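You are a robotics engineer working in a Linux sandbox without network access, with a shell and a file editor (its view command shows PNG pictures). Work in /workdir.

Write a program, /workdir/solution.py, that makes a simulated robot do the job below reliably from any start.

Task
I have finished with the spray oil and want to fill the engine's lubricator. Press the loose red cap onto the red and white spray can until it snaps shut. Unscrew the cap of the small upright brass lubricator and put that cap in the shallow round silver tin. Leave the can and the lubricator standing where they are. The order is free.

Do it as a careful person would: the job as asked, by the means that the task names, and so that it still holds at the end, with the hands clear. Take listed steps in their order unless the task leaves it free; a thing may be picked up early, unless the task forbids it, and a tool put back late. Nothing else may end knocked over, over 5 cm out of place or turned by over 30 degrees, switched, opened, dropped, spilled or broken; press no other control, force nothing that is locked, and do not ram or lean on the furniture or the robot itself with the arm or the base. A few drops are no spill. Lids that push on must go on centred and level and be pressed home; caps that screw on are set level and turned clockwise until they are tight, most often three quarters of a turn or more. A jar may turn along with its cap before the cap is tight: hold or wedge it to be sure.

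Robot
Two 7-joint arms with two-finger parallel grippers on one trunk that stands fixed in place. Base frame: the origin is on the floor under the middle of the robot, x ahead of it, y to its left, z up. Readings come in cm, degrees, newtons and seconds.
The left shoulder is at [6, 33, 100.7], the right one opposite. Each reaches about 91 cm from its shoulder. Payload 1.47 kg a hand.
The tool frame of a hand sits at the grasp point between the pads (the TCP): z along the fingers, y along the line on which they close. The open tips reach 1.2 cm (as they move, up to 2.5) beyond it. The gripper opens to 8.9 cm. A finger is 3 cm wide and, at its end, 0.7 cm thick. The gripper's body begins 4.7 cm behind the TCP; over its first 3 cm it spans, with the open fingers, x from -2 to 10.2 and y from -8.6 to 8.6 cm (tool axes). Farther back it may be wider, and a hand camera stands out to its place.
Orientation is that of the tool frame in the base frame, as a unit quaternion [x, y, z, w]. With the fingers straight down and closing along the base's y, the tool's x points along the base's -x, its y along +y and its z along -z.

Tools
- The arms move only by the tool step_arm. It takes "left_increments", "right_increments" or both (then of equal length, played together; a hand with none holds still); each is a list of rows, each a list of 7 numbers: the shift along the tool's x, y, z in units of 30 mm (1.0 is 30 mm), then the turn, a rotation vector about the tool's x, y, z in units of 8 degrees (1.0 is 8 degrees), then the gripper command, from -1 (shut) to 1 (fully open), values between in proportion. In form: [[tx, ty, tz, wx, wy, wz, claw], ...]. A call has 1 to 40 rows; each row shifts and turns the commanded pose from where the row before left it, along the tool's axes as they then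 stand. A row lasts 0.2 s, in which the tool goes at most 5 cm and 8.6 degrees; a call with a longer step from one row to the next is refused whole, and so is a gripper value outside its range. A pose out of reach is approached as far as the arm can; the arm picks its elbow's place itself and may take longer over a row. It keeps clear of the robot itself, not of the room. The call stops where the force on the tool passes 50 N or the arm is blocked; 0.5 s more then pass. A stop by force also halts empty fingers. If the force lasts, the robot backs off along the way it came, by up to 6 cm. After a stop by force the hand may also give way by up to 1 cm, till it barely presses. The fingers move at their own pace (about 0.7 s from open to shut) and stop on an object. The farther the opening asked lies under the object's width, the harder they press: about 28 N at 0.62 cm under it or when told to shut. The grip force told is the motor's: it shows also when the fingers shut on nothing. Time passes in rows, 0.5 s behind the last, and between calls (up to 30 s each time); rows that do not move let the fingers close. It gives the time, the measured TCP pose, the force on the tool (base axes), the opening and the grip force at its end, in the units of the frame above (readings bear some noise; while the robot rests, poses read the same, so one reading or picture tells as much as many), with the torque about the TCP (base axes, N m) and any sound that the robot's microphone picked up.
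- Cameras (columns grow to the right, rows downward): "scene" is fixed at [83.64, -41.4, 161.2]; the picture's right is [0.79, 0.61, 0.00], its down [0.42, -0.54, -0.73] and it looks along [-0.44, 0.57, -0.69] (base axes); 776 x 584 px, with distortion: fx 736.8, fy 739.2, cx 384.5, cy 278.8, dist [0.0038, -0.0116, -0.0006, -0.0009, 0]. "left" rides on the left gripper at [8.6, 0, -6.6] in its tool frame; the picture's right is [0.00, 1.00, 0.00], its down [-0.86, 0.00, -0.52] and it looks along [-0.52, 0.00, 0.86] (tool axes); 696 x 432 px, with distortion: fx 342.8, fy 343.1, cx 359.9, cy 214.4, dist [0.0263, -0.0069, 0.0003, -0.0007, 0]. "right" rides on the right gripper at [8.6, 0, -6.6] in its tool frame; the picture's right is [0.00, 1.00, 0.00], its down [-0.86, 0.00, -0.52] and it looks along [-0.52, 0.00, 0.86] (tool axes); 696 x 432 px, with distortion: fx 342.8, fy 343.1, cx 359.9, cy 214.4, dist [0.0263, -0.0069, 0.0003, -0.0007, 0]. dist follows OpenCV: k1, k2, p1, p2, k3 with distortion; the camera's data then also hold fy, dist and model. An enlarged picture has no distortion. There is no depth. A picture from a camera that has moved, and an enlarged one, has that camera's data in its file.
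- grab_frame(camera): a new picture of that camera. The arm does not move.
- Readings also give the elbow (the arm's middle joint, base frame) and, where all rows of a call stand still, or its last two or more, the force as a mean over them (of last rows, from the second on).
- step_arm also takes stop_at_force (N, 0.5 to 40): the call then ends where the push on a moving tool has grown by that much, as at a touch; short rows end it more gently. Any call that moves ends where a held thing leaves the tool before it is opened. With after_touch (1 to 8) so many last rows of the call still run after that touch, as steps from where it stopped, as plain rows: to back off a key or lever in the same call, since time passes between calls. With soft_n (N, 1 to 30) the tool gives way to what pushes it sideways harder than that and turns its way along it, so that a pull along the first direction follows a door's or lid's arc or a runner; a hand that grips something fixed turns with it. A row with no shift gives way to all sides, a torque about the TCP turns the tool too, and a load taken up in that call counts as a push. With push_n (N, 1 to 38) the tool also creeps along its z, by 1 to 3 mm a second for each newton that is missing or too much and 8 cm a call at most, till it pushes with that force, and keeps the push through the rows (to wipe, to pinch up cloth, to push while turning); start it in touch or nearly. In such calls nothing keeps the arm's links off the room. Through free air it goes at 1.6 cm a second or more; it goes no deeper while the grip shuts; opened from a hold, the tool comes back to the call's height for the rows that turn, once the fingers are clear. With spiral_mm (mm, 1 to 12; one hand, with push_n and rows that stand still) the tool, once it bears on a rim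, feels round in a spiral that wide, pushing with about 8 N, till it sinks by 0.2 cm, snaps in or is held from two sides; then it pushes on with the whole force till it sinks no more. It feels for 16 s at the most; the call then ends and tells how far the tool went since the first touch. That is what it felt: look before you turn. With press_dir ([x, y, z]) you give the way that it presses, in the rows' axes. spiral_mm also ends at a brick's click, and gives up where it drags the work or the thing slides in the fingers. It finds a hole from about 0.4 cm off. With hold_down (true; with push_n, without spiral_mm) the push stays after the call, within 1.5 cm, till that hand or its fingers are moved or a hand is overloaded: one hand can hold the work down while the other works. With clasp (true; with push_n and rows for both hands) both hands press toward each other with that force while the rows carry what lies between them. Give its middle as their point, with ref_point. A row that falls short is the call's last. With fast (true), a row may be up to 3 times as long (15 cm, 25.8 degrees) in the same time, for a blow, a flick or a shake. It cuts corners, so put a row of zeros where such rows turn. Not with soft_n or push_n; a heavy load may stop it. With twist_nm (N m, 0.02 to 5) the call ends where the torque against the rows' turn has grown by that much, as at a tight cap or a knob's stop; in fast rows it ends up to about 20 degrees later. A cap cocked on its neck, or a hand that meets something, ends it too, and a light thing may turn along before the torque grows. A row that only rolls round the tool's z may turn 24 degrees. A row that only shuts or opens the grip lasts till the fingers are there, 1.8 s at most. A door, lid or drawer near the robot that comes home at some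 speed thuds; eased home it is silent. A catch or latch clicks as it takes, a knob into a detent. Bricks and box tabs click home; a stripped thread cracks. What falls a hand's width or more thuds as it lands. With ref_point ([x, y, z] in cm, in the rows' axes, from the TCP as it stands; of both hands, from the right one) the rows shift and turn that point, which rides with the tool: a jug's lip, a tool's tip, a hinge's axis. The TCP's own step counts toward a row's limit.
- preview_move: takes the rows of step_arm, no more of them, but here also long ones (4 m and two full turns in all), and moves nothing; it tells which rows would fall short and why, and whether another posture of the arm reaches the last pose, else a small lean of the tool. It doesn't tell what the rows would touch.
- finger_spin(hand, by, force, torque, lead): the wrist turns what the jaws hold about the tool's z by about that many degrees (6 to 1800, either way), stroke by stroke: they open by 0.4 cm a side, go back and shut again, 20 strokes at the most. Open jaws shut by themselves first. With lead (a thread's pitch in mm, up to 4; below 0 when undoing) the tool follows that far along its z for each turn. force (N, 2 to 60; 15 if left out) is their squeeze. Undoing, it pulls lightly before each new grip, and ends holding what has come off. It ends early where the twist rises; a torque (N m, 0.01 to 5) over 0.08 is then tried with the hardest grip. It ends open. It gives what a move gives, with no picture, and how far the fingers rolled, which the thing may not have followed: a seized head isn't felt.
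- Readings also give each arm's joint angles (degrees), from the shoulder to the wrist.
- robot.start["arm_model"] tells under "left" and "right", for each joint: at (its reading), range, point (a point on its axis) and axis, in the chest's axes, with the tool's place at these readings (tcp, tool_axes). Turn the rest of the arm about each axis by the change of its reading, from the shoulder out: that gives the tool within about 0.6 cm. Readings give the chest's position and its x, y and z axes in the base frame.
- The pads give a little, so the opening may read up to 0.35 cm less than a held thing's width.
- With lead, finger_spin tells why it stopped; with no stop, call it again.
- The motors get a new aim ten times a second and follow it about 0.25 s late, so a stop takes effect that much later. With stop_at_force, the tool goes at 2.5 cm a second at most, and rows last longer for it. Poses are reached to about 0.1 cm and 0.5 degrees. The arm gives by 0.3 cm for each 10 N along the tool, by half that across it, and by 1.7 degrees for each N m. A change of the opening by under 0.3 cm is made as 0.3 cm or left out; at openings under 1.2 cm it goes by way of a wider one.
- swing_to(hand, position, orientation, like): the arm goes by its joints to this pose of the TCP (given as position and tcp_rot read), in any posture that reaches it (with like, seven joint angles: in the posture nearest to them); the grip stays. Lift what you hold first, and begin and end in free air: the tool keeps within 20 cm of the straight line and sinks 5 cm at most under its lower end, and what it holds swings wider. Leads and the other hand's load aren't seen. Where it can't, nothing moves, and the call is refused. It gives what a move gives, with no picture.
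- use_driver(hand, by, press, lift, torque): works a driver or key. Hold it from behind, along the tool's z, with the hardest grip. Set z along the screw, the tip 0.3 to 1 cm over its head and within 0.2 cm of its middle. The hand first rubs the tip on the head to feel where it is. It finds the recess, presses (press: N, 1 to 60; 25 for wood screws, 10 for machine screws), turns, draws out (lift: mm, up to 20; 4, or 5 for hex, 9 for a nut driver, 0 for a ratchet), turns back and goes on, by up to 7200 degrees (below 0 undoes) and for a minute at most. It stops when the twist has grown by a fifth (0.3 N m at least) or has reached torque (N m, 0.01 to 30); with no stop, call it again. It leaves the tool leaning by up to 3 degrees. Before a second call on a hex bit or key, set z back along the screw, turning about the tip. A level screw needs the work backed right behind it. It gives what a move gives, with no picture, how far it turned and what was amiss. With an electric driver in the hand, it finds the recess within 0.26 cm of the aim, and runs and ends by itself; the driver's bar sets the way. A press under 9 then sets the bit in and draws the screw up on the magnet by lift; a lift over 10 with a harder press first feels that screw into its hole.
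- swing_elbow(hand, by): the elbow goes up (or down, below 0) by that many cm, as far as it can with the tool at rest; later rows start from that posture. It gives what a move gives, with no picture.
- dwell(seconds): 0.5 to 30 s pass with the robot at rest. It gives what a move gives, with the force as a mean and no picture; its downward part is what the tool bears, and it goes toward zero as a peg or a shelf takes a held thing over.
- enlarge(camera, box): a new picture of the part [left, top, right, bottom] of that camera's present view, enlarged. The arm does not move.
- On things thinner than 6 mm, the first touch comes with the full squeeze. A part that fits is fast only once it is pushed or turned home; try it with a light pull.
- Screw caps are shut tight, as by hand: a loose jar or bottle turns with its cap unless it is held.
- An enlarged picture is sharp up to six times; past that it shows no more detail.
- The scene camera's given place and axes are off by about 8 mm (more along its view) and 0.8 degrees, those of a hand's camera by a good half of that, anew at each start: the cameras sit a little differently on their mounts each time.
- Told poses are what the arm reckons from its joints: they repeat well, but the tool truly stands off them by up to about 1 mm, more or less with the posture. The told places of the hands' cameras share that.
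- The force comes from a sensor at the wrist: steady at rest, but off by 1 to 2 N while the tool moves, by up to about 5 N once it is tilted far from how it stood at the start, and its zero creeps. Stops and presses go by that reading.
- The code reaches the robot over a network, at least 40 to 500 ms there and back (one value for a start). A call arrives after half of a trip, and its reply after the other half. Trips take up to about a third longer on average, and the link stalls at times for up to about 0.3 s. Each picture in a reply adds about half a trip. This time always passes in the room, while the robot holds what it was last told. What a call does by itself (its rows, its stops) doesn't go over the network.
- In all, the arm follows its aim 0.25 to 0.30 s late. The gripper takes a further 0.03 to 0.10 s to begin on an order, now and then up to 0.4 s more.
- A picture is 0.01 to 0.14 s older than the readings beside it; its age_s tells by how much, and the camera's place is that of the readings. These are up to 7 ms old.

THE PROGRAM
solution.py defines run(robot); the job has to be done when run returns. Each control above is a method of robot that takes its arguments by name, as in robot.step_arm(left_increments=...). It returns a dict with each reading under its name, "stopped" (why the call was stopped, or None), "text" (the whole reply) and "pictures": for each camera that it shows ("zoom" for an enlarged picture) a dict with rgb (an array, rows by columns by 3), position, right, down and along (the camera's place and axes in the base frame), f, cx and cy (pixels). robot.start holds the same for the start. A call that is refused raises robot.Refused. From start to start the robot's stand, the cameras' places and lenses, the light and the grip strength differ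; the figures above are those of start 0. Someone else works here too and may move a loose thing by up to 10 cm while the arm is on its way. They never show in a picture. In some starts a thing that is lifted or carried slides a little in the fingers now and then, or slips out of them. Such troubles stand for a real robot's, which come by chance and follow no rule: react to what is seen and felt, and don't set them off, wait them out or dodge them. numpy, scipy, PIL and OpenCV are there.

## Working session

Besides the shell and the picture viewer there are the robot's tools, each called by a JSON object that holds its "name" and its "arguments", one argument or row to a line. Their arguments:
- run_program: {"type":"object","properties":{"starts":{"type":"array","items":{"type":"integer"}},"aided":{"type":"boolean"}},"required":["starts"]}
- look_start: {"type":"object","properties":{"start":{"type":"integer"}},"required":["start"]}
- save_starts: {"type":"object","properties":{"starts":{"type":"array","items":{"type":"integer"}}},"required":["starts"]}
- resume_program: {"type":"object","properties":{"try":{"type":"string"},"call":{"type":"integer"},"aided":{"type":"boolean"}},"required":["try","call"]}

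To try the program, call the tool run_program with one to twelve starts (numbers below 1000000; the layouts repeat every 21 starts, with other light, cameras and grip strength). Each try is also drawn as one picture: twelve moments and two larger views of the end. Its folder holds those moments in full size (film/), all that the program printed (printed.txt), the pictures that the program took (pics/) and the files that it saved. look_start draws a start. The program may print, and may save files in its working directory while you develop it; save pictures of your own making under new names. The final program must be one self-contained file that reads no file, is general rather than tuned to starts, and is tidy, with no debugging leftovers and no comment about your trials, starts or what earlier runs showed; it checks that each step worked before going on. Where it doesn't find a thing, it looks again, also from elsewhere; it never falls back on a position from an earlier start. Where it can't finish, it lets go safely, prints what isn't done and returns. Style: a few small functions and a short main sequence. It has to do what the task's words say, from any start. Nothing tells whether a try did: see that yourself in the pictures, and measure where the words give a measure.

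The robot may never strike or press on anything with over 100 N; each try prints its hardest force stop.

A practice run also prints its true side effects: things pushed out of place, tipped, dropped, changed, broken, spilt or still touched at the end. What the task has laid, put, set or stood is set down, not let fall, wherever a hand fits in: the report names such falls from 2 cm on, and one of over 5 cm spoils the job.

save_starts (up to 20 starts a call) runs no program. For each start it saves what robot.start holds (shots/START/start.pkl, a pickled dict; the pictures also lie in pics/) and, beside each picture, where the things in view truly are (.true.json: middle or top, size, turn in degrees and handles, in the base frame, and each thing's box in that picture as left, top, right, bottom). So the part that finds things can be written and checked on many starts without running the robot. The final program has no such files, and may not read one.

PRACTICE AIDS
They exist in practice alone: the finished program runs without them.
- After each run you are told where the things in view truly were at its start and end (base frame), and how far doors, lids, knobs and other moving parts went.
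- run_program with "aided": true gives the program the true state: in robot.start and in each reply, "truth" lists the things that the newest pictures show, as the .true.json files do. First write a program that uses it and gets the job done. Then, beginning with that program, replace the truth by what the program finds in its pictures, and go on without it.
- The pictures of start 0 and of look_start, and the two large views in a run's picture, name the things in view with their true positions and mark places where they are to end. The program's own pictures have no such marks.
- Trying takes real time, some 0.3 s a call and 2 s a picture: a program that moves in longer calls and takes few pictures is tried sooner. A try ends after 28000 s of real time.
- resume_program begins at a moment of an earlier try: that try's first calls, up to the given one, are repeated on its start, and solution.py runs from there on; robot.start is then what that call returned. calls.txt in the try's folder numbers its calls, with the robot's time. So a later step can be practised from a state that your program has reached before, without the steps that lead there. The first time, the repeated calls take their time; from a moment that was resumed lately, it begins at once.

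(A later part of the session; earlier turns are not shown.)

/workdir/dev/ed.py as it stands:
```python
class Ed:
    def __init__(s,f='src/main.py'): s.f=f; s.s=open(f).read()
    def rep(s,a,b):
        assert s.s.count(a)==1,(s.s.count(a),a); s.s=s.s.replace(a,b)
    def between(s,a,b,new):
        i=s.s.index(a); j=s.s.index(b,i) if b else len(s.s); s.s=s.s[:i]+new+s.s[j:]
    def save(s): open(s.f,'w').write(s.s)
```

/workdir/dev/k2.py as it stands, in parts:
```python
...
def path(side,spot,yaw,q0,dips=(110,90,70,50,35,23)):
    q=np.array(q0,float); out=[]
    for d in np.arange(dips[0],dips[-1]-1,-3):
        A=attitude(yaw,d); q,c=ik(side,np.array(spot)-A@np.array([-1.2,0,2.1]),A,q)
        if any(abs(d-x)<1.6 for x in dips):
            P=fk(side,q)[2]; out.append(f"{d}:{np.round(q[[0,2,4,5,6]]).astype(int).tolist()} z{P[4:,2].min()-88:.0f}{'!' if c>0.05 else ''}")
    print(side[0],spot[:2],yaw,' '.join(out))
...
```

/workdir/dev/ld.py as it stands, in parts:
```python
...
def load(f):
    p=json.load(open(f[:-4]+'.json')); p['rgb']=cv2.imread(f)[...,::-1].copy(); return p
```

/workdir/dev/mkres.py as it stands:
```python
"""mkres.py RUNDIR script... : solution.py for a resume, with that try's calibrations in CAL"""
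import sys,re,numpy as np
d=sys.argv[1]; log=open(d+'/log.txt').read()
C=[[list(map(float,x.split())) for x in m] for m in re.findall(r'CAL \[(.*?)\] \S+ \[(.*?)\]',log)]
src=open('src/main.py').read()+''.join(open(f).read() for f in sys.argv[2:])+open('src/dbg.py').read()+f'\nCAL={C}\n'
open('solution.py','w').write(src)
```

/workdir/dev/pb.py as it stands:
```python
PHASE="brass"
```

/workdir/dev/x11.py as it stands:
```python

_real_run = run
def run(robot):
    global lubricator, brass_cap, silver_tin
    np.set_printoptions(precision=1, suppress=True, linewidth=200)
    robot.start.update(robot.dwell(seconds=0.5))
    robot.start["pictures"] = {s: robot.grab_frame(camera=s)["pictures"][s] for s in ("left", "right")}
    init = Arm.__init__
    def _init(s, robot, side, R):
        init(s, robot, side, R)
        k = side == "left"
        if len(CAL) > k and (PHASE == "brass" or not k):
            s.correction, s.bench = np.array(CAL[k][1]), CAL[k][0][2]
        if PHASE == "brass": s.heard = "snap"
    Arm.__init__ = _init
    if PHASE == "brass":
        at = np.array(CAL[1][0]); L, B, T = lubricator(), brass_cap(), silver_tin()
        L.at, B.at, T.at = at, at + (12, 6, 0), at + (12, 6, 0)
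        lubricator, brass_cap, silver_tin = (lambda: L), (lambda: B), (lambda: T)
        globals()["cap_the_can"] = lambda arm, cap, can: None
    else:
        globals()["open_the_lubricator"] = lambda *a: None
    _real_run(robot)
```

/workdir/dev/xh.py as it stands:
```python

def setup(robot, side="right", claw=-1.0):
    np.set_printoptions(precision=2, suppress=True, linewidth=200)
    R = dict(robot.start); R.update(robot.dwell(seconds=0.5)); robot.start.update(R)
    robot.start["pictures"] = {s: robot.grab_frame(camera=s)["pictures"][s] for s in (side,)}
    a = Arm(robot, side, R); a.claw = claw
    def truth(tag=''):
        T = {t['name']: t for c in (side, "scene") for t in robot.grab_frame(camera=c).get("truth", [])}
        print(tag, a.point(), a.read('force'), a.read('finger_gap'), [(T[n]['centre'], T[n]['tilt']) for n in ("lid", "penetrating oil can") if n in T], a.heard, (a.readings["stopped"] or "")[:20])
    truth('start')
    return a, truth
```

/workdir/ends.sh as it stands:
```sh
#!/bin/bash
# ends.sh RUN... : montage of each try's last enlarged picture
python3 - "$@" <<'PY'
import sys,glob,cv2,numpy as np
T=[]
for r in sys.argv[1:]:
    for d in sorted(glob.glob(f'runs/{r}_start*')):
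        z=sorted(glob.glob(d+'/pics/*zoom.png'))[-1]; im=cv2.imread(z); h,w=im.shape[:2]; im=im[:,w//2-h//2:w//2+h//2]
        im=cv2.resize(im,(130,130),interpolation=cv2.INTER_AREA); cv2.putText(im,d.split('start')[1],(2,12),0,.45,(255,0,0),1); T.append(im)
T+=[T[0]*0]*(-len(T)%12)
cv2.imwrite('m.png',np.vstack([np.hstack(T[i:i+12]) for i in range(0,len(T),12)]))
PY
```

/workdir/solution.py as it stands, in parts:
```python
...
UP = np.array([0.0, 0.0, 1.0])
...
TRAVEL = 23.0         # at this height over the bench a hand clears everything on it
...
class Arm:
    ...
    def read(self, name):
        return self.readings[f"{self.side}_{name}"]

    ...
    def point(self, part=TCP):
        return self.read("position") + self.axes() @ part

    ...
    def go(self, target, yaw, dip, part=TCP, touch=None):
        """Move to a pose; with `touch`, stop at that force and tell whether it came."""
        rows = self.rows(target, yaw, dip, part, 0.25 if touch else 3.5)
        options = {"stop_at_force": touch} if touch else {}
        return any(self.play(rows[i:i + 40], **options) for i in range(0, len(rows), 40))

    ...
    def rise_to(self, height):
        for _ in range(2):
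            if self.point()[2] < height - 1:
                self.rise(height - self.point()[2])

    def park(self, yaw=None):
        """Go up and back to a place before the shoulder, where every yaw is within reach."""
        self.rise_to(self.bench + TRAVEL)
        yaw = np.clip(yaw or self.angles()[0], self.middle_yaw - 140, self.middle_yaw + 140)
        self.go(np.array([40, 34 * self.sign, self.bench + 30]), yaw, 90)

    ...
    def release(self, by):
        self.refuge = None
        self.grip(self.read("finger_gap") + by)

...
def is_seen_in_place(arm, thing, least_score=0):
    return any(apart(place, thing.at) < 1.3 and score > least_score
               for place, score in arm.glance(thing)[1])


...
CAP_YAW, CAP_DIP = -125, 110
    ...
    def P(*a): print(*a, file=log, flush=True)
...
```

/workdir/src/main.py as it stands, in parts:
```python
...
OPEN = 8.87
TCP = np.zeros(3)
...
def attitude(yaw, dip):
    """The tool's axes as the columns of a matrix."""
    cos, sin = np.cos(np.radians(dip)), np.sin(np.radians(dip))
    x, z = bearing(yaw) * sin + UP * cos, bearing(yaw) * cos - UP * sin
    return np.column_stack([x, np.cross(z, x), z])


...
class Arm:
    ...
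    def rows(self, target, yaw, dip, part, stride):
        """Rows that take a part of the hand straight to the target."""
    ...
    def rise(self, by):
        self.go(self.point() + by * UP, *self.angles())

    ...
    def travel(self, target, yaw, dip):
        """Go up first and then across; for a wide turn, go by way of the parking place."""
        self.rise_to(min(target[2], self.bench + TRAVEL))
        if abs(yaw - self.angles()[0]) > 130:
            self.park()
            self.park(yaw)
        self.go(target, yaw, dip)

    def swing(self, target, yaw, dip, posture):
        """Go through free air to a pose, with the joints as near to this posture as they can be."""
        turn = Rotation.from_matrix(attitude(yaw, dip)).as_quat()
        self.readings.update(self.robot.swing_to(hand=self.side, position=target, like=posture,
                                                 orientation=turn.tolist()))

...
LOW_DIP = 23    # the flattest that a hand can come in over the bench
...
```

```bash
cd /workdir && cut -c1-170 runs/048_start6/log.txt | grep -v "^[0-9]* \(search\|locate\|withdraw l\)" | head -120
```

```text
72 withdraw r n1 [ 57.6  -5.  111.1] [-125.  110.] F[0.1, -0.4, -0.2] Mz0.02 g8.84 J144   
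75 withdraw r n10 [ 40.  -33.8 117.9] [-125.   90.] F[-0.1, -0.2, -0.1] Mz-0.01 g8.84 J139   
   measure spray can [1.0, 0.34] True [57.7 -4.8 88. ] 71 misfit 0.003
   measure red cap [1.0] True [ 59.1 -13.5  88. ] 229 misfit 0.074
   measure spray can [1.0] True [57.5 -4.9 88. ] 71 misfit 0.005
   measure red cap [1.0] False [ 59.1 -13.5  88. ] 229 misfit 0.364
   measure red cap [1.0] True [ 59.  -13.4  88. ] 75 misfit 0.073
   measure red cap [0.92] False [ 59.  -13.4  88. ] 75 misfit 0.189
   measure red cap [1.0] True [ 59.1 -13.5  88. ] 305 misfit 0.076
   measure red cap [1.0] True [ 58.5 -13.3  88. ] 215 misfit 0.101
   measure red cap [1.0] True [ 58.5 -13.3  88. ] 215 misfit 0.101
174 pick_up_red_cap r n1 [ 58.7 -19.4 112.5] [-15. 105.] F[0.0, 0.0, 0.0] Mz-0.02 g8.84 J43   
177 pick_up_red_cap r n11 [ 58.5 -13.3 110.9] [-85. 110.] F[0.1, -0.4, 0.0] Mz0.0 g8.84 J122   
179 pick_up_red_cap r n5 [ 58.4 -13.2  96.6] [-85. 110.] F[0.1, -0.3, 0.0] Mz0.0 g8.84 J122   
185 pick_up_red_cap r n21 [ 58.5 -13.4  91.6] [-85. 110.] F[0.2, -0.1, 0.2] Mz0.01 g8.84 J122   
187 pick_up_red_cap r n1 [ 58.5 -13.4  91.7] [-85. 110.] F[0.1, -0.2, 0.6] Mz0.0 g5.88 J122   
189 withdraw r n6 [ 58.5 -13.4 111. ] [-85. 110.] F[-0.2, -0.2, -0.2] Mz-0.02 g0.0 J121 STOP stopped in row 6 (right hand): the held thing left the tool; thud 
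192 withdraw r n1 [ 58.5 -13.4 111. ] [-85. 110.] F[-0.2, -0.2, -0.1] Mz-0.01 g1.99 J121  thud 
195 withdraw r n9 [ 40.  -34.  118.1] [-86.  90.] F[0.0, 0.0, 0.0] Mz0.0 g1.99 J118  thud 
   measure spray can [1.0, 0.37] True [57.7 -4.8 88. ] 218 misfit 0.002
   measure red cap [1.0] True [ 63.  -22.2  88. ] 85 misfit 0.068
   measure spray can [1.0] True [57.6 -4.9 88. ] 1 misfit 0.004
   measure red cap [1.0] True [ 62.7 -21.7  88. ] 146 misfit 0.092
   measure red cap [0.64] True [ 62.7 -21.7  88. ] 208 misfit 0.092
234 pick_up_red_cap r n1 [ 59.7 -26.9 111. ] [-125.  110.] F[-0.2, 0.0, 0.2] Mz0.0 g8.88 J131  thud 
236 pick_up_red_cap r n2 [ 62.8 -21.7 111. ] [-125.  110.] F[0.1, 0.3, -0.4] Mz0.01 g8.88 J142  thud 
237 pick_up_red_cap r n5 [ 62.7 -21.7  96.5] [-125.  110.] F[-0.2, 0.0, -0.1] Mz0.0 g8.88 J143  thud 
243 pick_up_red_cap r n20 [ 62.7 -21.6  91.6] [-125.  110.] F[0.2, 0.0, 0.0] Mz0.02 g8.88 J144  thud 
245 pick_up_red_cap r n1 [ 62.7 -21.7  91.7] [-125.  110.] F[-0.2, 0.1, 0.4] Mz0.01 g5.84 J144  thud 
247 withdraw r n6 [ 62.7 -21.7 111. ] [-125.  110.] F[0.0, -0.1, -0.1] Mz0.01 g5.84 J142  thud 
248 withdraw r n2 [ 57.5 -18.9 111. ] [-125.  110.] F[0.0, -0.2, 0.3] Mz0.03 g5.84 J136  thud 
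252 withdraw r n40 [ 57.7 -18.8 107. ] [-125.  110.] F[0.0, -0.3, 0.3] Mz0.02 g0.0 J135 STOP stopped in row 16 (right hand): the held thing left the tool thudthud 
256 withdraw r n1 [ 57.7 -18.8 107.1] [-125.  110.] F[0.0, 0.0, 0.0] Mz0.02 g1.99 J135  thudthud 
257 withdraw r n2 [ 57.6 -18.8 111.1] [-125.  110.] F[0.0, -0.1, -0.1] Mz0.01 g1.99 J135  thudthud 
259 withdraw r n7 [ 40.  -34.  117.9] [-125.   90.] F[-0.3, 0.6, 0.0] Mz0.02 g1.99 J148  thudthud 
   measure spray can [1.0, 0.42] True [57.7 -4.8 88. ] -6 misfit 0.005
   measure red cap [1.0] True [ 61.7 -15.9  88. ] 207 misfit 0.068
   measure spray can [1.0] True [57.5 -4.9 88. ] 72 misfit 0.003
   measure red cap [1.0] True [ 61.4 -15.6  88. ] 133 misfit 0.093
   measure red cap [0.63] True [ 61.4 -15.6  88. ] 137 misfit 0.093
301 pick_up_red_cap r n1 [ 58.4 -20.5 111. ] [-125.  110.] F[-0.1, 0.2, -0.1] Mz0.0 g8.88 J128  thudthud 
302 pick_up_red_cap r n2 [ 61.5 -15.7 111. ] [-125.  110.] F[-0.2, 0.1, 0.0] Mz-0.01 g8.88 J123  thudthud 
304 pick_up_red_cap r n5 [ 61.2 -15.6  96.5] [-125.  110.] F[-0.3, -0.1, -0.4] Mz0.0 g8.88 J113  thudthud 
310 pick_up_red_cap r n20 [ 61.5 -15.6  91.5] [-125.  110.] F[-0.1, 0.1, -0.1] Mz0.0 g8.88 J107  thudthud 
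312 pick_up_red_cap r n1 [ 61.5 -15.6  91.6] [-125.  110.] F[-0.5, -0.3, 2.4] Mz0.02 g5.96 J107  thudthud 
314 withdraw r n6 [ 61.5 -15.7 110.9] [-125.  110.] F[0.1, 0.0, -0.5] Mz0.01 g5.96 J123  thudthud 
315 withdraw r n2 [ 57.5 -18.6 110.9] [-125.  110.] F[0.0, 0.5, -0.3] Mz0.0 g5.96 J133  thudthud 
324 withdraw r n40 [ 57.4 -19.  101.1] [-125.  110.] F[-0.2, 0.1, 0.0] Mz-0.01 g5.96 J125  thudthud 
330 withdraw r n40 [ 57.3 -19.   95.3] [-125.  111.] F[-0.6, 1.1, 2.3] Mz-0.02 g0.84 J114 STOP stopped in row 25 (right hand): the held thing left the tool thudthud 
333 withdraw r n1 [ 57.4 -19.1  95.2] [-125.  111.] F[-1.0, -0.1, 2.6] Mz0.0 g1.99 J114  thudthud 
335 withdraw r n5 [ 57.4 -19.  111. ] [-125.  111.] F[-0.1, 0.1, -0.4] Mz-0.01 g1.99 J134  thudthud 
338 withdraw r n7 [ 40.  -34.1 118.2] [-125.   90.] F[-0.2, 0.4, -0.1] Mz0.0 g1.99 J148  thudthud 
   measure spray can [1.0, 0.4] True [57.7 -4.8 88. ] -5 misfit 0.007
   measure red cap [1.0] True [ 60.  -19.9  88. ] -18 misfit 0.064
   measure spray can [1.0] True [57.6 -4.9 88. ] 145 misfit 0.006
   measure red cap [1.0] True [ 59.8 -19.5  88. ] 75 misfit 0.094
   measure red cap [0.62] True [ 59.8 -19.5  88. ] -23 misfit 0.094
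381 pick_up_red_cap r n1 [ 56.6 -24.8 111. ] [-125.  110.] F[0.1, 0.1, -0.1] Mz0.0 g8.88 J132  thudthud 
383 pick_up_red_cap r n2 [ 59.8 -19.6 111. ] [-125.  110.] F[0.0, 0.1, -0.3] Mz0.01 g8.88 J122  thudthud 
386 pick_up_red_cap r n5 [ 59.9 -19.5  96.5] [-125.  110.] F[-0.2, -0.1, -0.1] Mz-0.01 g8.88 J110  thudthud 
392 pick_up_red_cap r n21 [ 59.8 -19.6  91.6] [-125.  110.] F[0.0, 0.2, 0.0] Mz0.01 g8.88 J104  thudthud 
394 pick_up_red_cap r n1 [ 59.8 -19.6  91.7] [-125.  110.] F[-0.3, 0.4, 2.5] Mz0.01 g5.84 J104  thudthud 
396 withdraw r n6 [ 59.7 -19.5 111. ] [-125.  110.] F[0.0, 0.4, -0.7] Mz0.0 g5.8 J122  thudthud 
397 withdraw r n1 [ 57.6 -18.9 111. ] [-125.  110.] F[0.6, 0.1, -0.7] Mz0.03 g5.8 J134  thudthud 
406 withdraw r n40 [ 57.4 -19.2 101.1] [-125.  110.] F[0.0, 0.1, -0.3] Mz0.01 g5.8 J125  thudthud 
414 withdraw r n40 [ 57.3 -19.4  91.7] [-125.  110.] F[0.2, 0.1, 0.0] Mz-0.01 g5.8 J108 STOP stopped in row 40 (right hand): the force on the tool change thudthud 
416 withdraw r n1 [ 57.3 -19.4  91.7] [-125.  110.] F[0.1, 0.1, -0.3] Mz-0.01 g7.83 J108  thudthud 
418 withdraw r n6 [ 57.3 -19.3 111. ] [-125.  110.] F[-0.1, 0.3, -0.2] Mz-0.01 g7.83 J134  thudthud 
420 withdraw r n7 [ 40.1 -34.  118.1] [-125.   90.] F[0.3, 0.7, -0.5] Mz-0.01 g7.83 J148  thudthud 
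   measure red cap [1.0] True [ 57.3 -19.3  88. ] 69 misfit 0.089
426 turn_over r n6 [ 39.8 -34.  117.9] [-125.   90.] F[-0.1, 0.6, -0.3] Mz0.0 g7.83 J148  thudthud 
432 turn_over r n27 [ 40.1 -33.9 117.9] [58. 90.] F[-0.2, 0.5, -0.4] Mz0.0 g7.83 J-4  thudthud 
435 turn_over r n7 [ 57.4 -19.3 110.9] [58. 90.] F[0.0, 0.3, -0.3] Mz0.0 g7.83 J-8  thudthud 
436 turn_over r n1 [ 57.4 -19.4 110.9] [58. 90.] F[-0.3, 0.6, -0.3] Mz0.0 g8.13 J-8  thudthud 
439 turn_over r n10 [ 57.  -19.6  96.6] [58. 23.] F[-0.1, 0.2, -0.4] Mz0.01 g8.17 J-14  thudthud 
445 turn_over r n25 [ 57.4 -19.6  90.6] [58. 23.] F[-0.1, 0.1, -0.5] Mz0.01 g8.13 J-20  thudthud 
447 turn_over r n1 [ 57.4 -19.6  90.7] [58. 23.] F[-0.2, -0.2, -0.1] Mz0.05 g5.84 J-20  thudthud 
448 turn_over r n1 [ 57.4 -19.5  92.9] [58. 23.] F[-0.1, 0.0, -0.8] Mz0.02 g5.84 J-19  thudthud 
451 turn_over r n13 [ 57.5 -19.2  93.3] [ 58. 110.] F[-0.5, 0.7, -0.4] Mz0.05 g5.8 J-10  thudthud 
455 turn_over r n20 [ 57.4 -19.1  90.6] [ 58. 110.] F[-0.1, 0.5, 0.1] Mz0.01 g5.8 J-9 STOP stopped in row 13 (right hand): the force on the tool change thudthud 
456 turn_over r n1 [ 57.4 -19.1  90.6] [ 58. 110.] F[-0.2, 0.5, -0.2] Mz0.02 g8.0 J-9  thudthud 
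458 turn_over r n2 [ 57.4 -19.1  96.5] [ 58. 110.] F[0.1, 0.6, -0.6] Mz0.01 g8.0 J-11  thudthud 
462 turn_over r n13 [ 57.1 -19.6  97.4] [58. 23.] F[0.0, -0.2, -0.6] Mz0.03 g8.0 J-18  thudthud 
468 turn_over r n24 [ 57.2 -19.5  91.4] [58. 23.] F[-0.1, 0.0, -0.2] Mz0.02 g8.0 J-20  thudthud 
470 turn_over r n1 [ 57.1 -19.6  91.5] [58. 23.] F[-0.2, -0.3, 2.1] Mz0.01 g5.84 J-20  thudthud 
471 turn_over r n1 [ 57.2 -19.5  93.9] [58. 23.] F[-0.1, -0.2, -0.8] Mz0.03 g5.84 J-19  thudthud 
474 turn_over r n11 [ 57.4 -19.2  93.3] [58. 95.] F[-0.4, 0.7, -0.5] Mz0.0 g5.84 J-9  thudthud 
476 turn_over r n20 [ 57.4 -19.2  92. ] [58. 95.] F[-0.2, 0.6, 0.1] Mz0.02 g5.84 J-8 STOP stopped in row 7 (right hand): the force on the tool changed thudthud 
478 turn_over r n1 [ 57.4 -19.2  92. ] [58. 95.] F[-0.1, 0.7, -0.3] Mz0.01 g8.04 J-8  thudthud 
479 turn_over r n2 [ 57.4 -19.2  98. ] [58. 95.] F[0.0, 0.3, -0.5] Mz0.01 g8.04 J-11  thudthud 
   measure red cap [1.0] True [ 57.5 -19.2  88. ] 149 misfit 0.006
   measure red cap [] False [ 59.8 -19.5  88. ] -23 misfit 0.006
496 pick_up_red_cap r n1 [ 53.9 -23.9 111.1] [-125.  110.] F[-0.4, 0.3, -0.3] Mz0.0 g8.84 J131  thudthud 
497 pick_up_red_cap r n2 [ 57.5 -19.2 110.9] [-125.  110.] F[-0.1, 0.5, -0.3] Mz-0.01 g8.84 J131  thudthud 
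499 pick_up_red_cap r n5 [ 57.5 -19.3  96.6] [-125.  110.] F[-0.4, 0.6, 0.0] Mz-0.02 g8.84 J121  thudthud 
505 pick_up_red_cap r n21 [ 57.4 -19.1  91.5] [-125.  110.] F[-0.3, 0.4, 0.0] Mz-0.03 g8.84 J115  thudthud 
507 pick_up_red_cap r n1 [ 57.4 -19.1  91.6] [-125.  110.] F[-1.1, 0.3, 2.5] Mz-0.01 g5.88 J115  thudthud 
509 put_red_cap_on r n6 [ 57.3 -19.1 111. ] [-125.  110.] F[-0.2, 0.8, -0.6] Mz-0.02 g5.84 J131  thudthud 
511 put_red_cap_on r n5 [ 57.6  -4.9 111.1] [-125.  110.] F[-0.1, 0.4, -0.4] Mz0.0 g5.84 J144  thudthud 
513 put_red_cap_on r n1 [ 57.5  -5.  108.5] [-125.  110.] F[-0.2, 0.5, -0.5] Mz-0.02 g5.84 J142  thudthud 
517 put_red_cap_on r n23 [ 57.5  -4.9 104.4] [-125.  110.] F[0.0, 0.3, 0.4] Mz0.0 g6.49 J141 STOP stopped in row 19 (right hand): the force on the tool change thudthud 
520 put_red_cap_on r n16 [ 57.6  -4.8 104.3] [-125.  111.] F[-0.5, 0.4, 1.0] Mz0.01 g6.49 J140 STOP stopped in row 9 (right hand): the force on the tool changed thudthuds
521 put_red_cap_on r n1 [ 57.5  -4.9 104.2] [-125.  110.] F[-0.2, 0.5, -0.3] Mz-0.02 g8.88 J141  thudthudsnap 
   measure spray can [1.0] True [57.5 -5.  88. ] 1 misfit 0.003
530 withdraw r n1 [ 53.7 -10.4 111.1] [-125.  110.] F[-0.4, 0.6, -0.3] Mz-0.03 g8.88 J145  thudthudsnap 
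533 withdraw r n9 [ 40.1 -34.1 118. ] [-125.   90.] F[-0.5, 1.0, -0.1] Mz0.01 g8.88 J140  thudthudsnap 
536 withdraw r n1 [ 40.1 -34.1 118. ] [-125.   90.] F[-0.4, 0.8, -0.1] Mz0.01 g8.88 J140  thudthudsnap 
537 withdraw r n1 [ 40. -34. 118.] [-125.   90.] F[-0.3, 0.8, -0.3] Mz0.0 g8.88 J140  thudthudsnap 
```

```bash
cd /workdir && python3 - <<'EOF'
import sys; sys.path.insert(0,'dev')
from ed import Ed
e=Ed()
e.between('def withdraw(*arms):','def turn_over','''def set_down(arm, place, yaw, dip):
    """Carry the load across at its present height, lower it till it stands and let go."""
    arm.go(np.r_[place[:2], arm.point()[2]], yaw, dip)
    arm.go(place + 6 * UP, yaw, dip)
    arm.go(place, yaw, dip, touch=3)
    arm.release(2)


def withdraw(*arms):
    """Set down whatever is carried, let go and take the hands away."""
    for arm in arms:
        if arm.refuge and arm.read("finger_gap") > 0.5:
            arm.rise_to(arm.bench + TRAVEL)
            set_down(arm, *arm.refuge)
        else:
            arm.release(2)
        arm.park()


''')
e.rep('''        cap.at, arm.refuge = free_place, (free_place, *view)
        withdraw(arm)
''','''        set_down(arm, free_place, *view)
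        cap.at = free_place
''')
e.rep('''    arm.refuge = cap.at, yaw, CAP_DIP
''','''    arm.refuge = cap.at, yaw, CAP_DIP
    arm.rise_to(arm.bench + TRAVEL)
''')
e.rep('''    arm.rise_to(arm.bench + TRAVEL)
    if not is_seen_in_place(arm, can):''','''    if not is_seen_in_place(arm, can):''')
e.rep('''    for _ in range(5):
        try:''','''    for _ in range(8):
        try:''')
e.save()
EOF
python3 dev/mkres.py runs/041_start5 dev/x11.py dev/pb.py; tail -1 solution.py
```

```text
CAL=[[[63.98, -17.03, 87.98], [-0.07, 0.3, 1.19, -0.09, 0.12, 0.11]], [[62.55, 15.09, 88.01], [0.36, -0.01, 0.86, -0.54, -0.28, -0.11]]]
```

{"name": "resume_program", "arguments": {
  "try": "041_start5",
  "call": 233
}}

```text
start 5: the program ran to its end; ended at 586 s after 139 calls; force stops 0; side effects: none; picture: runs/049_start5/film.png
truly, at the start (base frame, cm): penetrating oil can middle [62.5, -5.0, 96.1], turned -90.0 degrees; brass lubricator middle [62.5, 14.4, 89.7], turned -90.0 degrees; lubricator cap middle [62.5, 15.0, 91.8], turned -90.0 degrees
truly, at the end (base frame, cm): penetrating oil can middle [62.4, -5.1, 96.1], turned -90.0 degrees; brass lubricator middle [62.5, 14.5, 89.7], turned -97.0 degrees; lid middle [62.4, -5.1, 103.3], turned -90.0 degrees
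Trouble: the fingers missed the lubricator's cap
```

```bash
cd /workdir && cut -c1-150 runs/049_start5/log.txt | grep -v "^[0-9]* \(search\|locate\|withdraw\)" | head -80; ./ends.sh 049
```

```text
   measure lubricator's cap [1.0] True [66.7 26.9 88. ] -8 misfit 0.030
   measure tin [0.93] True [74.6 21.1 88. ] 0 misfit 0.030
   measure lubricator's cap [1.0] True [66.7 27.  88. ] 268 misfit 0.035
   measure lubricator's cap [1.0] True [66.7 26.9 88. ] 140 misfit 0.035
   measure lubricator's cap [0.84] True [66.7 26.9 88. ] 212 misfit 0.035
380 pick_up_brass_cap l n1 [ 61.2  30.7 108.2] [505. 108.] F[-0.9, 0.4, 1.0] Mz0.02 g3.39 J137  snap | o F[-0.4, 0.0, -0.3] g8.19 z117.98
381 pick_up_brass_cap l n2 [ 65.5  27.8 108.5] [505. 108.] F[-0.7, 1.0, 0.8] Mz0.0 g3.39 J135  snap | o F[-0.4, 0.0, -0.2] g8.19 z117.99
383 pick_up_brass_cap l n5 [66.2 27.4 93.3] [505. 108.] F[-0.9, 0.4, 1.1] Mz0.02 g3.39 J127  snap | o F[-0.4, 0.0, -0.3] g8.19 z117.99
388 pick_up_brass_cap l n24 [66.1 27.4 88. ] [505. 108.] F[-1.0, 0.3, 1.5] Mz0.02 g3.39 J123 STOP stopped in row 24 (left hand): the force on the tool
389 pick_up_brass_cap l n1 [66.1 27.4 88. ] [505. 108.] F[-1.0, 0.3, 0.9] Mz0.02 g3.39 J123  snap | o F[-0.4, -0.1, -0.4] g8.19 z117.98
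391 pick_up_brass_cap l n1 [66.1 27.4 88.1] [505. 108.] F[-0.9, 0.4, 0.8] Mz0.01 g1.96 J123  snap | o F[-0.6, -0.2, -0.3] g8.19 z117.98
392 pick_up_brass_cap l n2 [66.  27.4 94. ] [505. 108.] F[-0.9, 0.5, 0.6] Mz0.01 g1.96 J128  snap | o F[-0.6, -0.1, -0.7] g8.19 z117.98
393 set_down l n2 [66.  22.3 96.9] [505. 108.] F[-1.1, 0.6, 1.0] Mz0.01 g1.96 J134  snap 
394 set_down l n1 [65.9 22.3 93.9] [505. 108.] F[-0.8, 0.5, 0.5] Mz0.0 g1.96 J132  snap 
397 set_down l n24 [65.8 22.3 90.9] [505. 108.] F[-0.7, 0.2, 1.2] Mz0.02 g1.96 J130 STOP stopped in row 15 (left hand): the force on the tool changed 
398 set_down l n1 [65.8 22.3 90.9] [505. 108.] F[-0.8, 0.1, 0.8] Mz0.02 g3.95 J130  snap 
   measure lubricator's cap [1.0, 0.38] True [66.  22.4 88. ] -5 misfit 0.035
405 turn_over l n7 [ 39.9  34.  118. ] [485.  90.] F[-0.9, 0.1, 0.7] Mz0.01 g3.95 J142  snap 
412 turn_over l n27 [ 40.   34.  118.1] [302.  90.] F[-0.9, 0.5, 0.9] Mz0.0 g3.95 J-12  snap 
414 turn_over l n9 [ 65.9  22.4 111. ] [302.  90.] F[-0.8, 0.5, 0.8] Mz-0.01 g3.95 J-29  snap 
415 turn_over l n1 [ 65.9  22.3 110.9] [302.  90.] F[-1.0, 0.4, 0.8] Mz-0.01 g3.36 J-29  snap 
418 turn_over l n10 [65.2 23.7 96.6] [302.  23.] F[-0.6, 0.6, 0.6] Mz0.04 g3.36 J-29  snap 
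424 turn_over l n25 [65.3 23.6 91.3] [302.  23.] F[-0.6, 0.5, 0.7] Mz0.04 g3.36 J-35  snap 
425 turn_over l n1 [65.4 23.7 91.3] [302.  23.] F[-0.9, 0.0, 2.5] Mz0.05 g0.0 J-35  snap 
   measure lubricator's cap [1.0] True [66.1 22.6 88. ] 225 misfit 0.034
   measure tin [0.95] True [74.6 21.  88. ] 0 misfit 0.034
   measure lubricator's cap [1.0, 0.33] True [66.2 22.6 88. ] -4 misfit 0.039
   measure lubricator's cap [1.0] True [66.2 22.6 88. ] -6 misfit 0.039
   measure lubricator's cap [0.51] True [66.2 22.6 88. ] 276 misfit 0.039
461 pick_up_brass_cap l n1 [ 60.5  26.4 108.2] [505. 108.] F[-0.9, 0.6, 0.8] Mz0.0 g3.39 J145  snap | o F[-0.4, -0.1, -0.6] g8.89 z117.98
462 pick_up_brass_cap l n2 [ 64.9  23.6 108.5] [505. 108.] F[-0.4, 1.1, 1.0] Mz-0.03 g3.39 J144  snap | o F[-0.6, -0.3, -0.5] g8.89 z117.98
464 pick_up_brass_cap l n5 [65.5 22.9 93.3] [505. 108.] F[-0.6, 0.8, 0.8] Mz-0.01 g3.39 J138  snap | o F[-0.1, -0.1, -0.6] g8.89 z117.98
470 pick_up_brass_cap l n24 [65.5 23.1 88. ] [505. 108.] F[-1.0, 0.3, 1.3] Mz0.01 g3.39 J134 STOP stopped in row 24 (left hand): the force on the tool
470 pick_up_brass_cap l n1 [65.5 23.1 88. ] [505. 108.] F[-0.8, 0.7, 0.8] Mz0.0 g3.39 J134  snap | o F[-0.4, -0.1, -0.4] g8.89 z117.98
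471 pick_up_brass_cap l n1 [65.5 23.1 88.1] [505. 108.] F[-0.7, 0.5, 1.2] Mz0.0 g1.96 J134  snap | o F[-0.4, 0.0, -0.6] g8.89 z117.98
472 pick_up_brass_cap l n2 [65.5 23.1 94. ] [505. 108.] F[-0.8, 0.5, 0.0] Mz-0.01 g1.96 J138  snap | o F[-0.1, -0.3, -0.6] g8.89 z117.97
473 set_down l n1 [66.  22.4 96.9] [505. 108.] F[-0.8, 0.7, 0.7] Mz-0.01 g1.96 J139  snap 
474 set_down l n1 [65.8 22.3 94.1] [505. 108.] F[-0.5, 0.7, 0.7] Mz0.0 g1.96 J137  snap 
478 set_down l n25 [66.  22.3 91. ] [505. 108.] F[-0.6, 0.5, 1.2] Mz0.0 g1.96 J135 STOP stopped in row 15 (left hand): the force on the tool changed s
479 set_down l n1 [65.9 22.2 90.9] [505. 108.] F[-0.8, 0.7, 0.7] Mz0.0 g3.95 J135  snap 
   measure lubricator's cap [1.0, 0.38] True [66.1 22.3 88. ] 128 misfit 0.035
486 turn_over l n7 [ 40.1  34.  118.1] [485.  90.] F[-0.8, 0.7, 0.7] Mz0.0 g3.95 J134  snap 
492 turn_over l n27 [ 40.   34.  118.1] [302.  90.] F[-0.9, 0.5, 0.5] Mz0.0 g3.95 J-24  snap 
496 turn_over l n9 [ 66.1  22.5 111.1] [302.  90.] F[-0.8, 0.4, 0.5] Mz0.0 g3.95 J-32  snap 
498 turn_over l n1 [ 66.1  22.4 111. ] [302.  90.] F[-0.8, 0.4, 0.8] Mz-0.01 g3.36 J-32  snap 
500 turn_over l n10 [65.2 23.7 96.6] [302.  23.] F[-0.9, 0.6, 0.6] Mz0.06 g3.36 J-42  snap 
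506 turn_over l n25 [65.3 23.5 90.5] [302.  23.] F[-0.6, 0.8, 0.5] Mz0.02 g3.36 J-46  snap 
507 turn_over l n1 [65.3 23.5 90.5] [302.  23.] F[-0.5, 0.6, 0.5] Mz0.01 g1.99 J-47  snap 
508 turn_over l n1 [65.3 23.5 93. ] [302.  23.] F[-0.7, 0.7, 0.1] Mz0.03 g1.99 J-45  snap 
512 turn_over l n13 [67.2 20.8 92.1] [302. 110.] F[-1.0, 0.6, 0.7] Mz-0.02 g1.99 J-27  snap 
514 turn_over l n10 [67.2 20.9 90.9] [302. 110.] F[-0.8, 0.8, 1.2] Mz-0.02 g1.99 J-26 STOP stopped in row 7 (left hand): the force on the tool changed
515 turn_over l n1 [67.2 20.8 90.9] [302. 110.] F[-0.8, 0.7, 0.8] Mz-0.02 g3.36 J-26  snap 
516 turn_over l n2 [67.  20.9 95. ] [302. 110.] F[-1.0, 0.7, 0.5] Mz-0.03 g3.36 J-27  snap 
520 turn_over l n13 [65.3 23.7 97. ] [302.  23.] F[-0.8, 0.7, 0.4] Mz0.04 g3.36 J-26  snap 
525 turn_over l n25 [65.4 23.6 91.4] [302.  23.] F[-0.7, 0.7, 0.4] Mz0.03 g3.36 J-35  snap 
527 turn_over l n1 [65.4 23.5 91.3] [302.  23.] F[-1.0, 0.7, 1.3] Mz0.06 g1.96 J-35  snap 
528 turn_over l n1 [65.4 23.6 93.4] [302.  23.] F[-0.8, 0.6, 0.3] Mz0.05 g1.96 J-34  snap 
531 turn_over l n11 [66.8 21.1 92.5] [302.  95.] F[-0.9, 0.4, 0.5] Mz-0.01 g1.96 J-19  snap 
533 turn_over l n10 [66.9 21.2 90.8] [302.  95.] F[-0.5, 0.4, 1.2] Mz-0.01 g1.96 J-18 STOP stopped in row 9 (left hand): the force on the tool changed
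534 turn_over l n1 [66.9 21.2 90.7] [302.  95.] F[-0.8, 0.6, 0.5] Mz-0.01 g3.36 J-18  snap 
536 turn_over l n2 [66.8 21.1 96.8] [302.  95.] F[-0.8, 0.5, 0.6] Mz0.0 g3.36 J-21  snap 
   measure lubricator's cap [1.0, 0.38] True [66.1 22.7 88. ] 0 misfit 0.036
   measure lubricator's cap [] False [66.2 22.6 88. ] 276 misfit 0.036
554 pick_up_brass_cap l n1 [ 60.6  26.1 108.1] [505. 108.] F[-0.6, 0.6, 0.6] Mz-0.01 g3.36 J144  snap | o F[-0.3, 0.3, -0.6] g8.89 z118.0
555 pick_up_brass_cap l n2 [ 64.9  23.5 108.5] [505. 108.] F[-0.4, 1.1, 0.9] Mz-0.02 g3.36 J140  snap | o F[-0.2, 0.0, -0.7] g8.89 z118.0
557 pick_up_brass_cap l n5 [65.4 23.1 93.2] [505. 108.] F[-0.3, 0.4, 0.6] Mz0.0 g3.36 J133  snap | o F[-0.5, 0.0, -0.7] g8.89 z117.99
562 pick_up_brass_cap l n24 [65.5 23.  87.9] [505. 108.] F[-0.3, 0.2, 1.2] Mz0.01 g3.36 J129 STOP stopped in row 24 (left hand): the force on the tool
563 pick_up_brass_cap l n1 [65.4 23.  88.1] [505. 108.] F[-0.5, 0.4, 0.9] Mz0.0 g3.36 J129  snap | o F[-0.4, -0.1, -0.7] g8.89 z118.0
565 pick_up_brass_cap l n1 [65.5 23.  88. ] [505. 108.] F[-0.4, 0.5, 0.6] Mz-0.01 g1.99 J129  snap | o F[-0.2, -0.1, -0.6] g8.89 z118.0
566 pick_up_brass_cap l n2 [65.5 23.1 94.1] [505. 108.] F[-0.7, 0.4, 0.4] Mz0.0 g1.99 J134  snap | o F[-0.4, -0.5, -0.7] g8.89 z118.0
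567 lay_in_tin l n3 [74.  21.5 90.6] [505. 108.] F[-0.6, 0.7, 0.8] Mz-0.01 g1.99 J133  snap | o F[-0.3, -0.2, -0.4] g8.89 z118.0
570 lay_in_tin l n12 [73.9 21.4 88.1] [505. 108.] F[-0.6, 0.4, 1.1] Mz0.0 g1.99 J132 STOP stopped in row 12 (left hand): the force on the tool changed
571 lay_in_tin l n1 [73.9 21.4 88.1] [505. 108.] F[-0.6, 0.3, 0.7] Mz0.01 g2.55 J132  snap | o F[-0.3, 0.0, -0.6] g8.89 z118.0
   measure tin [0.95] True [74.6 21.1 88. ] 0 misfit 0.036
   measure lubricator's cap [1.0] True [74.6 21.  88. ] -58 misfit 0.074
```

View /workdir/runs/049_start5/film.png

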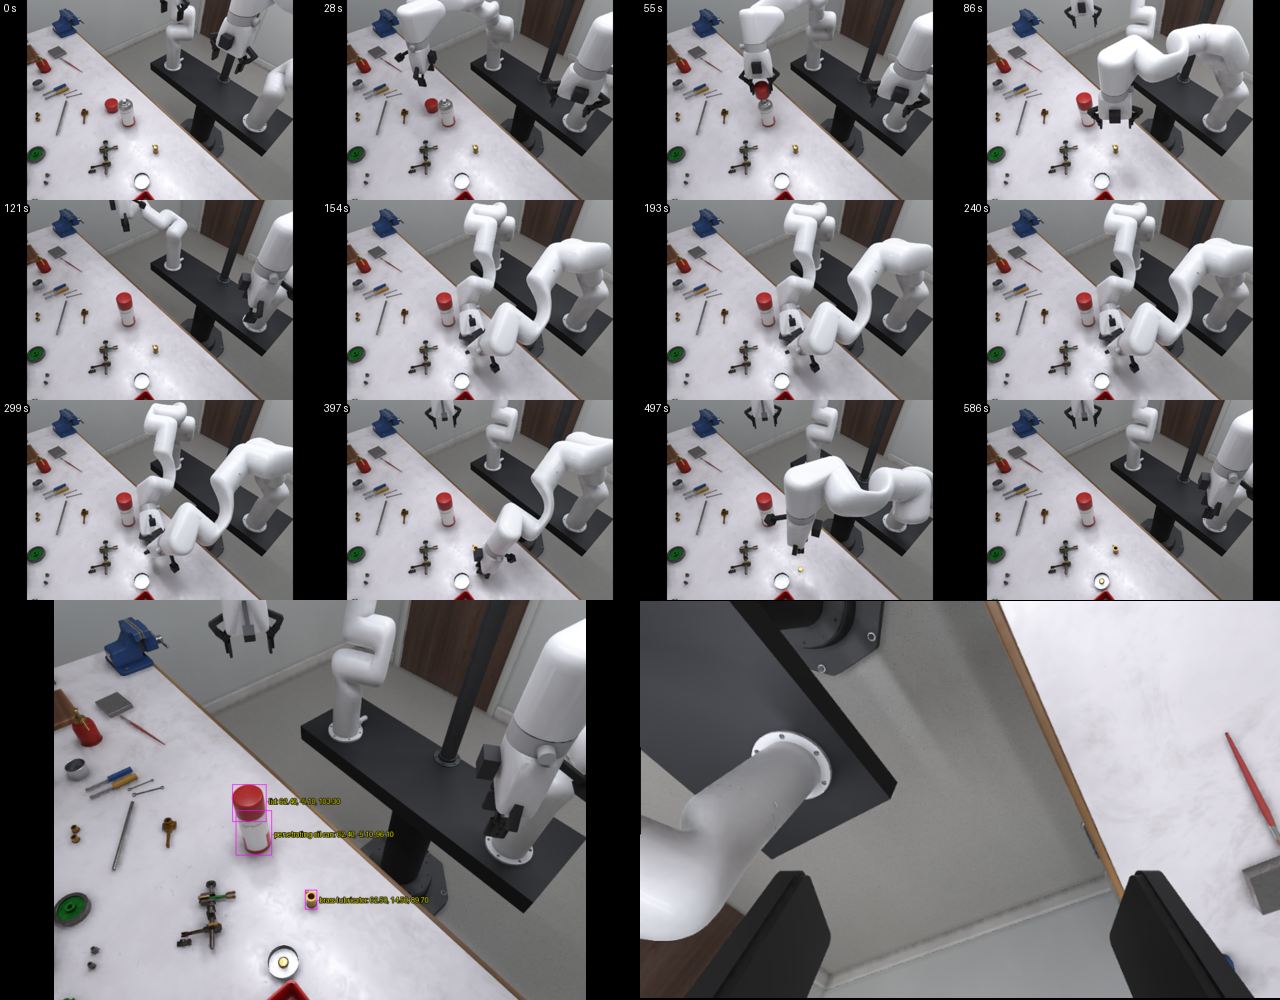

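```bash
cd /workdir && grep -n " 41[5-9]\.\| 42[0-5]\." runs/049_start5/calls.txt; grep -rn "arm_model" dev/*.py | head -5; python3 -c "
import pickle,glob
f=sorted(glob.glob('shots/*/start.pkl'))[0]; S=pickle.load(open(f,'rb')); import json; print(json.dumps(S['arm_model']['left']))"
```

```text
282:282 415.2 s step_arm
283:283 417.9 s step_arm
284:284 423.5 s step_arm
285:285 424.6 s step_arm
286:286 425.7 s step_arm
dev/fk.py:4:M=pickle.load(open('/workdir/shots/6/start.pkl','rb'))['arm_model']
{"at": [55.19, -17.32, -8.86, 84.16, -2.85, 112.89, -134.32], "range": [[-175.0, 175.0], [-116.0, 118.0], [-175.0, 175.0], [-3.0, 181.0], [-175.0, 175.0], [-95.0, 178.0], [-175.0, 175.0]], "point": [[6.0, 33.0, 0.0], [6.0, 33.0, 0.0], [1.02, 40.16, 27.97], [4.51, 36.56, 29.52], [24.74, 16.45, 49.99], [24.74, 16.45, 49.99], [30.06, 11.01, 40.3]], "axis": [[0.0, 0.0, -1.0], [0.821, 0.5709, 0.0], [0.17, -0.2445, -0.9546], [0.7272, 0.6848, -0.0459], [-0.6443, 0.658, -0.3898], [0.7146, 0.6995, -0.0001], [-0.0006, 0.0008, 1.0]], "slides": [false, false, false, false, false, false, false], "tcp": [30.07, 11.0, 25.32], "tool_axes": [[-1.0, -0.0013, -0.0006], [-0.0013, 1.0, -0.0008], [0.0006, -0.0008, -1.0]]}
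```

```bash
cd /workdir && cat dev/fk.py && cat > dev/x12.py <<'EOF'

def FK(robot, arm):
    M = MODEL[arm.side]; q = np.array(arm.read("joint angles")); P = np.array(M["point"] + [M["tcp"]], float); A = np.array(M["axis"], float)
    for i in range(7):
        Rm = Rotation.from_rotvec(A[i] * np.radians(q[i] - M["at"][i])).as_matrix()
        P[i + 1:] = (P[i + 1:] - P[i]) @ Rm.T + P[i]; A[i + 1:] = A[i + 1:] @ Rm.T
    P += (0, 0, 100.7)
    return f"q{q.round()} elbow{P[3].round()} wrist{P[5].round(1)} ax6{A[5].round(2)} tcp{P[7].round(1)}"

def run(robot):
    a, truth = setup(robot, "left", 2 * 3.4 / OPEN - 1)
    print(FK(robot, a))
    p = a.point() - 6 * UP
    print(robot.preview_move(left_increments=a.rows(p, 302, 23, TCP, 3.5))["text"])
    for i in range(4):
        a.go(a.point() - 1.5 * UP, 302, 23, touch=3); print(a.point(), a.read("force"), FK(robot, a), a.readings["text"][:200])
EOF
python3 - <<'EOF'
import pickle
M=pickle.load(open('/workdir/shots/6/start.pkl','rb'))['arm_model']
open('/workdir/dev/model.py','w').write('\nMODEL='+repr(M)+'\n')
EOF
cat src/main.py dev/xh.py dev/model.py dev/x12.py > solution.py
```

```text
import sys,pickle; sys.path.insert(0,'/workdir/dev'); sys.path.insert(0,'/workdir/src')
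from main import *
np.set_printoptions(precision=1,suppress=True,linewidth=200)
M=pickle.load(open('/workdir/shots/6/start.pkl','rb'))['arm_model']
def fk(side,q):
    m=M[side]; P=np.array(m['point'],float); A=np.array(m['axis'],float); t=np.array(m['tcp'],float); X=np.array(m['tool_axes'],float)
    for i in range(7):
        R=Rotation.from_rotvec(A[i]*(q[i]-m['at'][i]),degrees=True).as_matrix(); c=P[i].copy()
        P[i+1:]=(P[i+1:]-c)@R.T+c; A[i+1:]=A[i+1:]@R.T; t=R@(t-c)+c; X=X@R.T
    return t+100.7*UP,X.T,P+100.7*UP
def ik(side,p,R,q0,fix=None):
    def f(q):
        t,X,P=fk(side,q); r=np.r_[t-p,Rotation.from_matrix(X.T@R).as_rotvec(degrees=True),(q-q0)*1e-3]
        return r if fix is None else np.r_[r,q[fix[0]]-fix[1]]
    rg=np.array(M[side]['range']).T
    s=least_squares(f,np.clip(q0,rg[0]+1,rg[1]-1),bounds=rg); return s.x,s.cost
```

{"name": "resume_program", "arguments": {
  "try": "049_start5",
  "call": 283
}}

```text
start 5: the program ran to its end; ended at 428 s after 9 calls; force stops 0; side effects: brass oiler/cap tipped; picture: runs/050_start5/film.png
truly, at the start (base frame, cm): penetrating oil can middle [62.5, -5.0, 96.1], turned -90.0 degrees; brass lubricator middle [62.5, 14.4, 89.7], turned -90.0 degrees; lubricator cap middle [62.5, 15.0, 91.8], turned -90.0 degrees
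truly, at the end (base frame, cm): penetrating oil can middle [62.4, -5.1, 96.1], turned -90.0 degrees; brass lubricator middle [62.5, 14.5, 89.7], turned -97.0 degrees; lubricator cap middle [65.9, 22.2, 88.5], turned 87.0 degrees; nut tin middle [74.5, 21.0, 88.8], turned -90.0 degrees; second connecting rod middle [80.3, 31.1, 89.0], turned -76.0 degrees; red parts tray middle [82.0, 35.0, 90.5], turned -90.0 degrees; bare eccentric middle [85.5, 29.0, 89.0], turned -40.0 degrees; strap cap middle [81.0, 7.0, 89.7], turned -119.0 degrees; connecting rod middle [76.5, 1.5, 89.0], turned -119.0 degrees; crankshaft middle [80.0, 3.5, 89.9], turned -119.0 degrees; eccentric rod middle [83.9, 5.4, 89.7], turned -119.0 degrees; big end nut middle [78.5, 0.3, 90.0], turned -119.0 degrees; big end cap middle [79.4, -0.1, 89.3], turned -119.0 degrees; odd bearing cap middle [87.0, 4.9, 88.5], turned -122.0 degrees; lid middle [62.4, -5.1, 103.3], turned -90.0 degrees
start [65.2  23.74 96.57] [-0.8, 0.5, 0.5] 3.36 []  
q[ 104. -102.  -85.  118.  -71.   37.  -29.] elbow[18. 60. 95.] wrist[ 48.7  43.3 100.1] ax6[ 0.64  0.63 -0.44] tcp[65.2 23.8 96.6]
every row is in reach
[65.17 23.79 95.  ] [-0.7, 0.6, 0.6] q[103. -99. -88. 119. -69.  33. -31.] elbow[18. 60. 96.] wrist[48.4 43.1 98.7] ax6[ 0.62  0.63 -0.48] tcp[65.2 23.8 95. ] time_s: 421.7
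left_position: [65.17, 23.79, 95.0]
left_tcp_rot: [0.73, -0.404, 0.483, 0.267]
left_force: [-0.7, 0.6, 0.6]
left_moment: [0.04, 0.0, 0.04]
left_finger_gap: 3.36
left_finger_force: 0.1
le
[65.15 23.75 93.52] [-0.7, 0.6, 0.5] q[103. -97. -91. 119. -66.  30. -33.] elbow[18. 60. 97.] wrist[48.2 42.8 97.4] ax6[ 0.59  0.63 -0.51] tcp[65.1 23.7 93.5] time_s: 423.8
left_position: [65.15, 23.75, 93.52]
left_tcp_rot: [0.73, -0.404, 0.483, 0.267]
left_force: [-0.7, 0.6, 0.5]
left_moment: [0.03, -0.02, 0.05]
left_finger_gap: 3.36
left_finger_force: 0.0
[65.13 23.84 92.02] [-0.7, 0.5, 0.9] q[103. -98. -93. 119. -67.  29. -35.] elbow[17. 60. 96.] wrist[48.1 42.9 95.9] ax6[ 0.58  0.63 -0.52] tcp[65.2 23.9 92. ] time_s: 425.8
left_position: [65.13, 23.84, 92.02]
left_tcp_rot: [0.73, -0.404, 0.483, 0.267]
left_force: [-0.7, 0.5, 0.9]
left_moment: [0.08, 0.01, 0.05]
left_finger_gap: 3.36
left_finger_force: 0.0

[65.16 23.91 91.33] [-0.6, 0.5, 0.5] q[103. -99. -94. 119. -67.  29. -37.] elbow[17. 60. 96.] wrist[48.1 42.9 95.1] ax6[ 0.57  0.62 -0.54] tcp[65.2 23.9 91.3] time_s: 427.9
left_position: [65.16, 23.91, 91.33]
left_tcp_rot: [0.725, -0.41, 0.487, 0.265]
left_force: [-0.6, 0.5, 0.5]
left_moment: [0.04, -0.01, 0.04]
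left_finger_gap: 3.36
left_finger_force: 0.1
```

```bash
cd /workdir && python3 - <<'EOF'
import sys; sys.path.insert(0,'dev')
from ed import Ed
e=Ed()
e.between('    def swing(self','    def touch_down','''    def swing_level(self, place):
        """Hold the hand nearly level, high over a place, with the wrist turned up off the bench."""
        turn = Rotation.from_matrix(attitude(180 + 120 * self.sign, LOW_DIP)).as_quat()
        posture = WRIST_UP * (-self.sign) ** np.arange(1, 8)    # the left arm mirrors the right
        self.rise_to(self.bench + 28)
        self.readings.update(self.robot.swing_to(
            hand=self.side, position=[*place[:2], self.bench + 34], orientation=turn.tolist(),
            like=posture.tolist()))

''')
e.rep('''LOW_DIP = 23    # the flattest that a hand can come in over the bench


''','')
e.rep('''WRIST_UP = [45, -16, -5, 120, 60, 20, -70]    # keeps the holding arm's wrist off the bench
''','')
e.rep('''OPEN = 8.87
''','''LOW_DIP = 23.0        # the flattest that a hand can come in over the bench
WRIST_UP = np.array([45, -16, -5, 120, 60, 20, -70])    # the right arm's joint angles for that
OPEN = 8.87
''')
e.rep('''    arm.swing([48, 5, arm.bench + 34], 60, LOW_DIP, WRIST_UP)
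''','''    arm.swing_level([48, 5])
''')
e.rep('''    yaw, gap = 180 + 122 * arm.sign, 2 * cap.radius + 1.4
    arm.travel(cap.at + TRAVEL * UP, yaw, 90)
    arm.grip(gap)
    for middle, dip in ((cap.height / 2, 110), (cap.radius, 95)):
''','''    yaw, gap = 180 + 120 * arm.sign, 2 * cap.radius + 1.4
    arm.grip(gap)
    for middle, dip in ((cap.height / 2, 110), (cap.radius, 95)):
        arm.swing_level(cap.at)
''')
e.rep('''        arm.grip(gap)
        arm.rise(6)
''','''        arm.grip(gap)
''')
e.save()
EOF
python3 - <<'EOF'
s=open('/workdir/dev/x12.py').read().split('def run')[0]
s+='''
_grip = Arm.grip
def grip(s, gap):
    import inspect
    if inspect.stack()[1].function == "turn_over": print(s.point(), FK(None, s))
    return _grip(s, gap)
Arm.grip = grip
'''
open('/workdir/dev/x13.py','w').write(s)
EOF
awk 'length>100' src/main.py; python3 dev/mkres.py runs/041_start5 dev/model.py dev/x13.py dev/x11.py dev/pb.py
```

```text
(no output)
```

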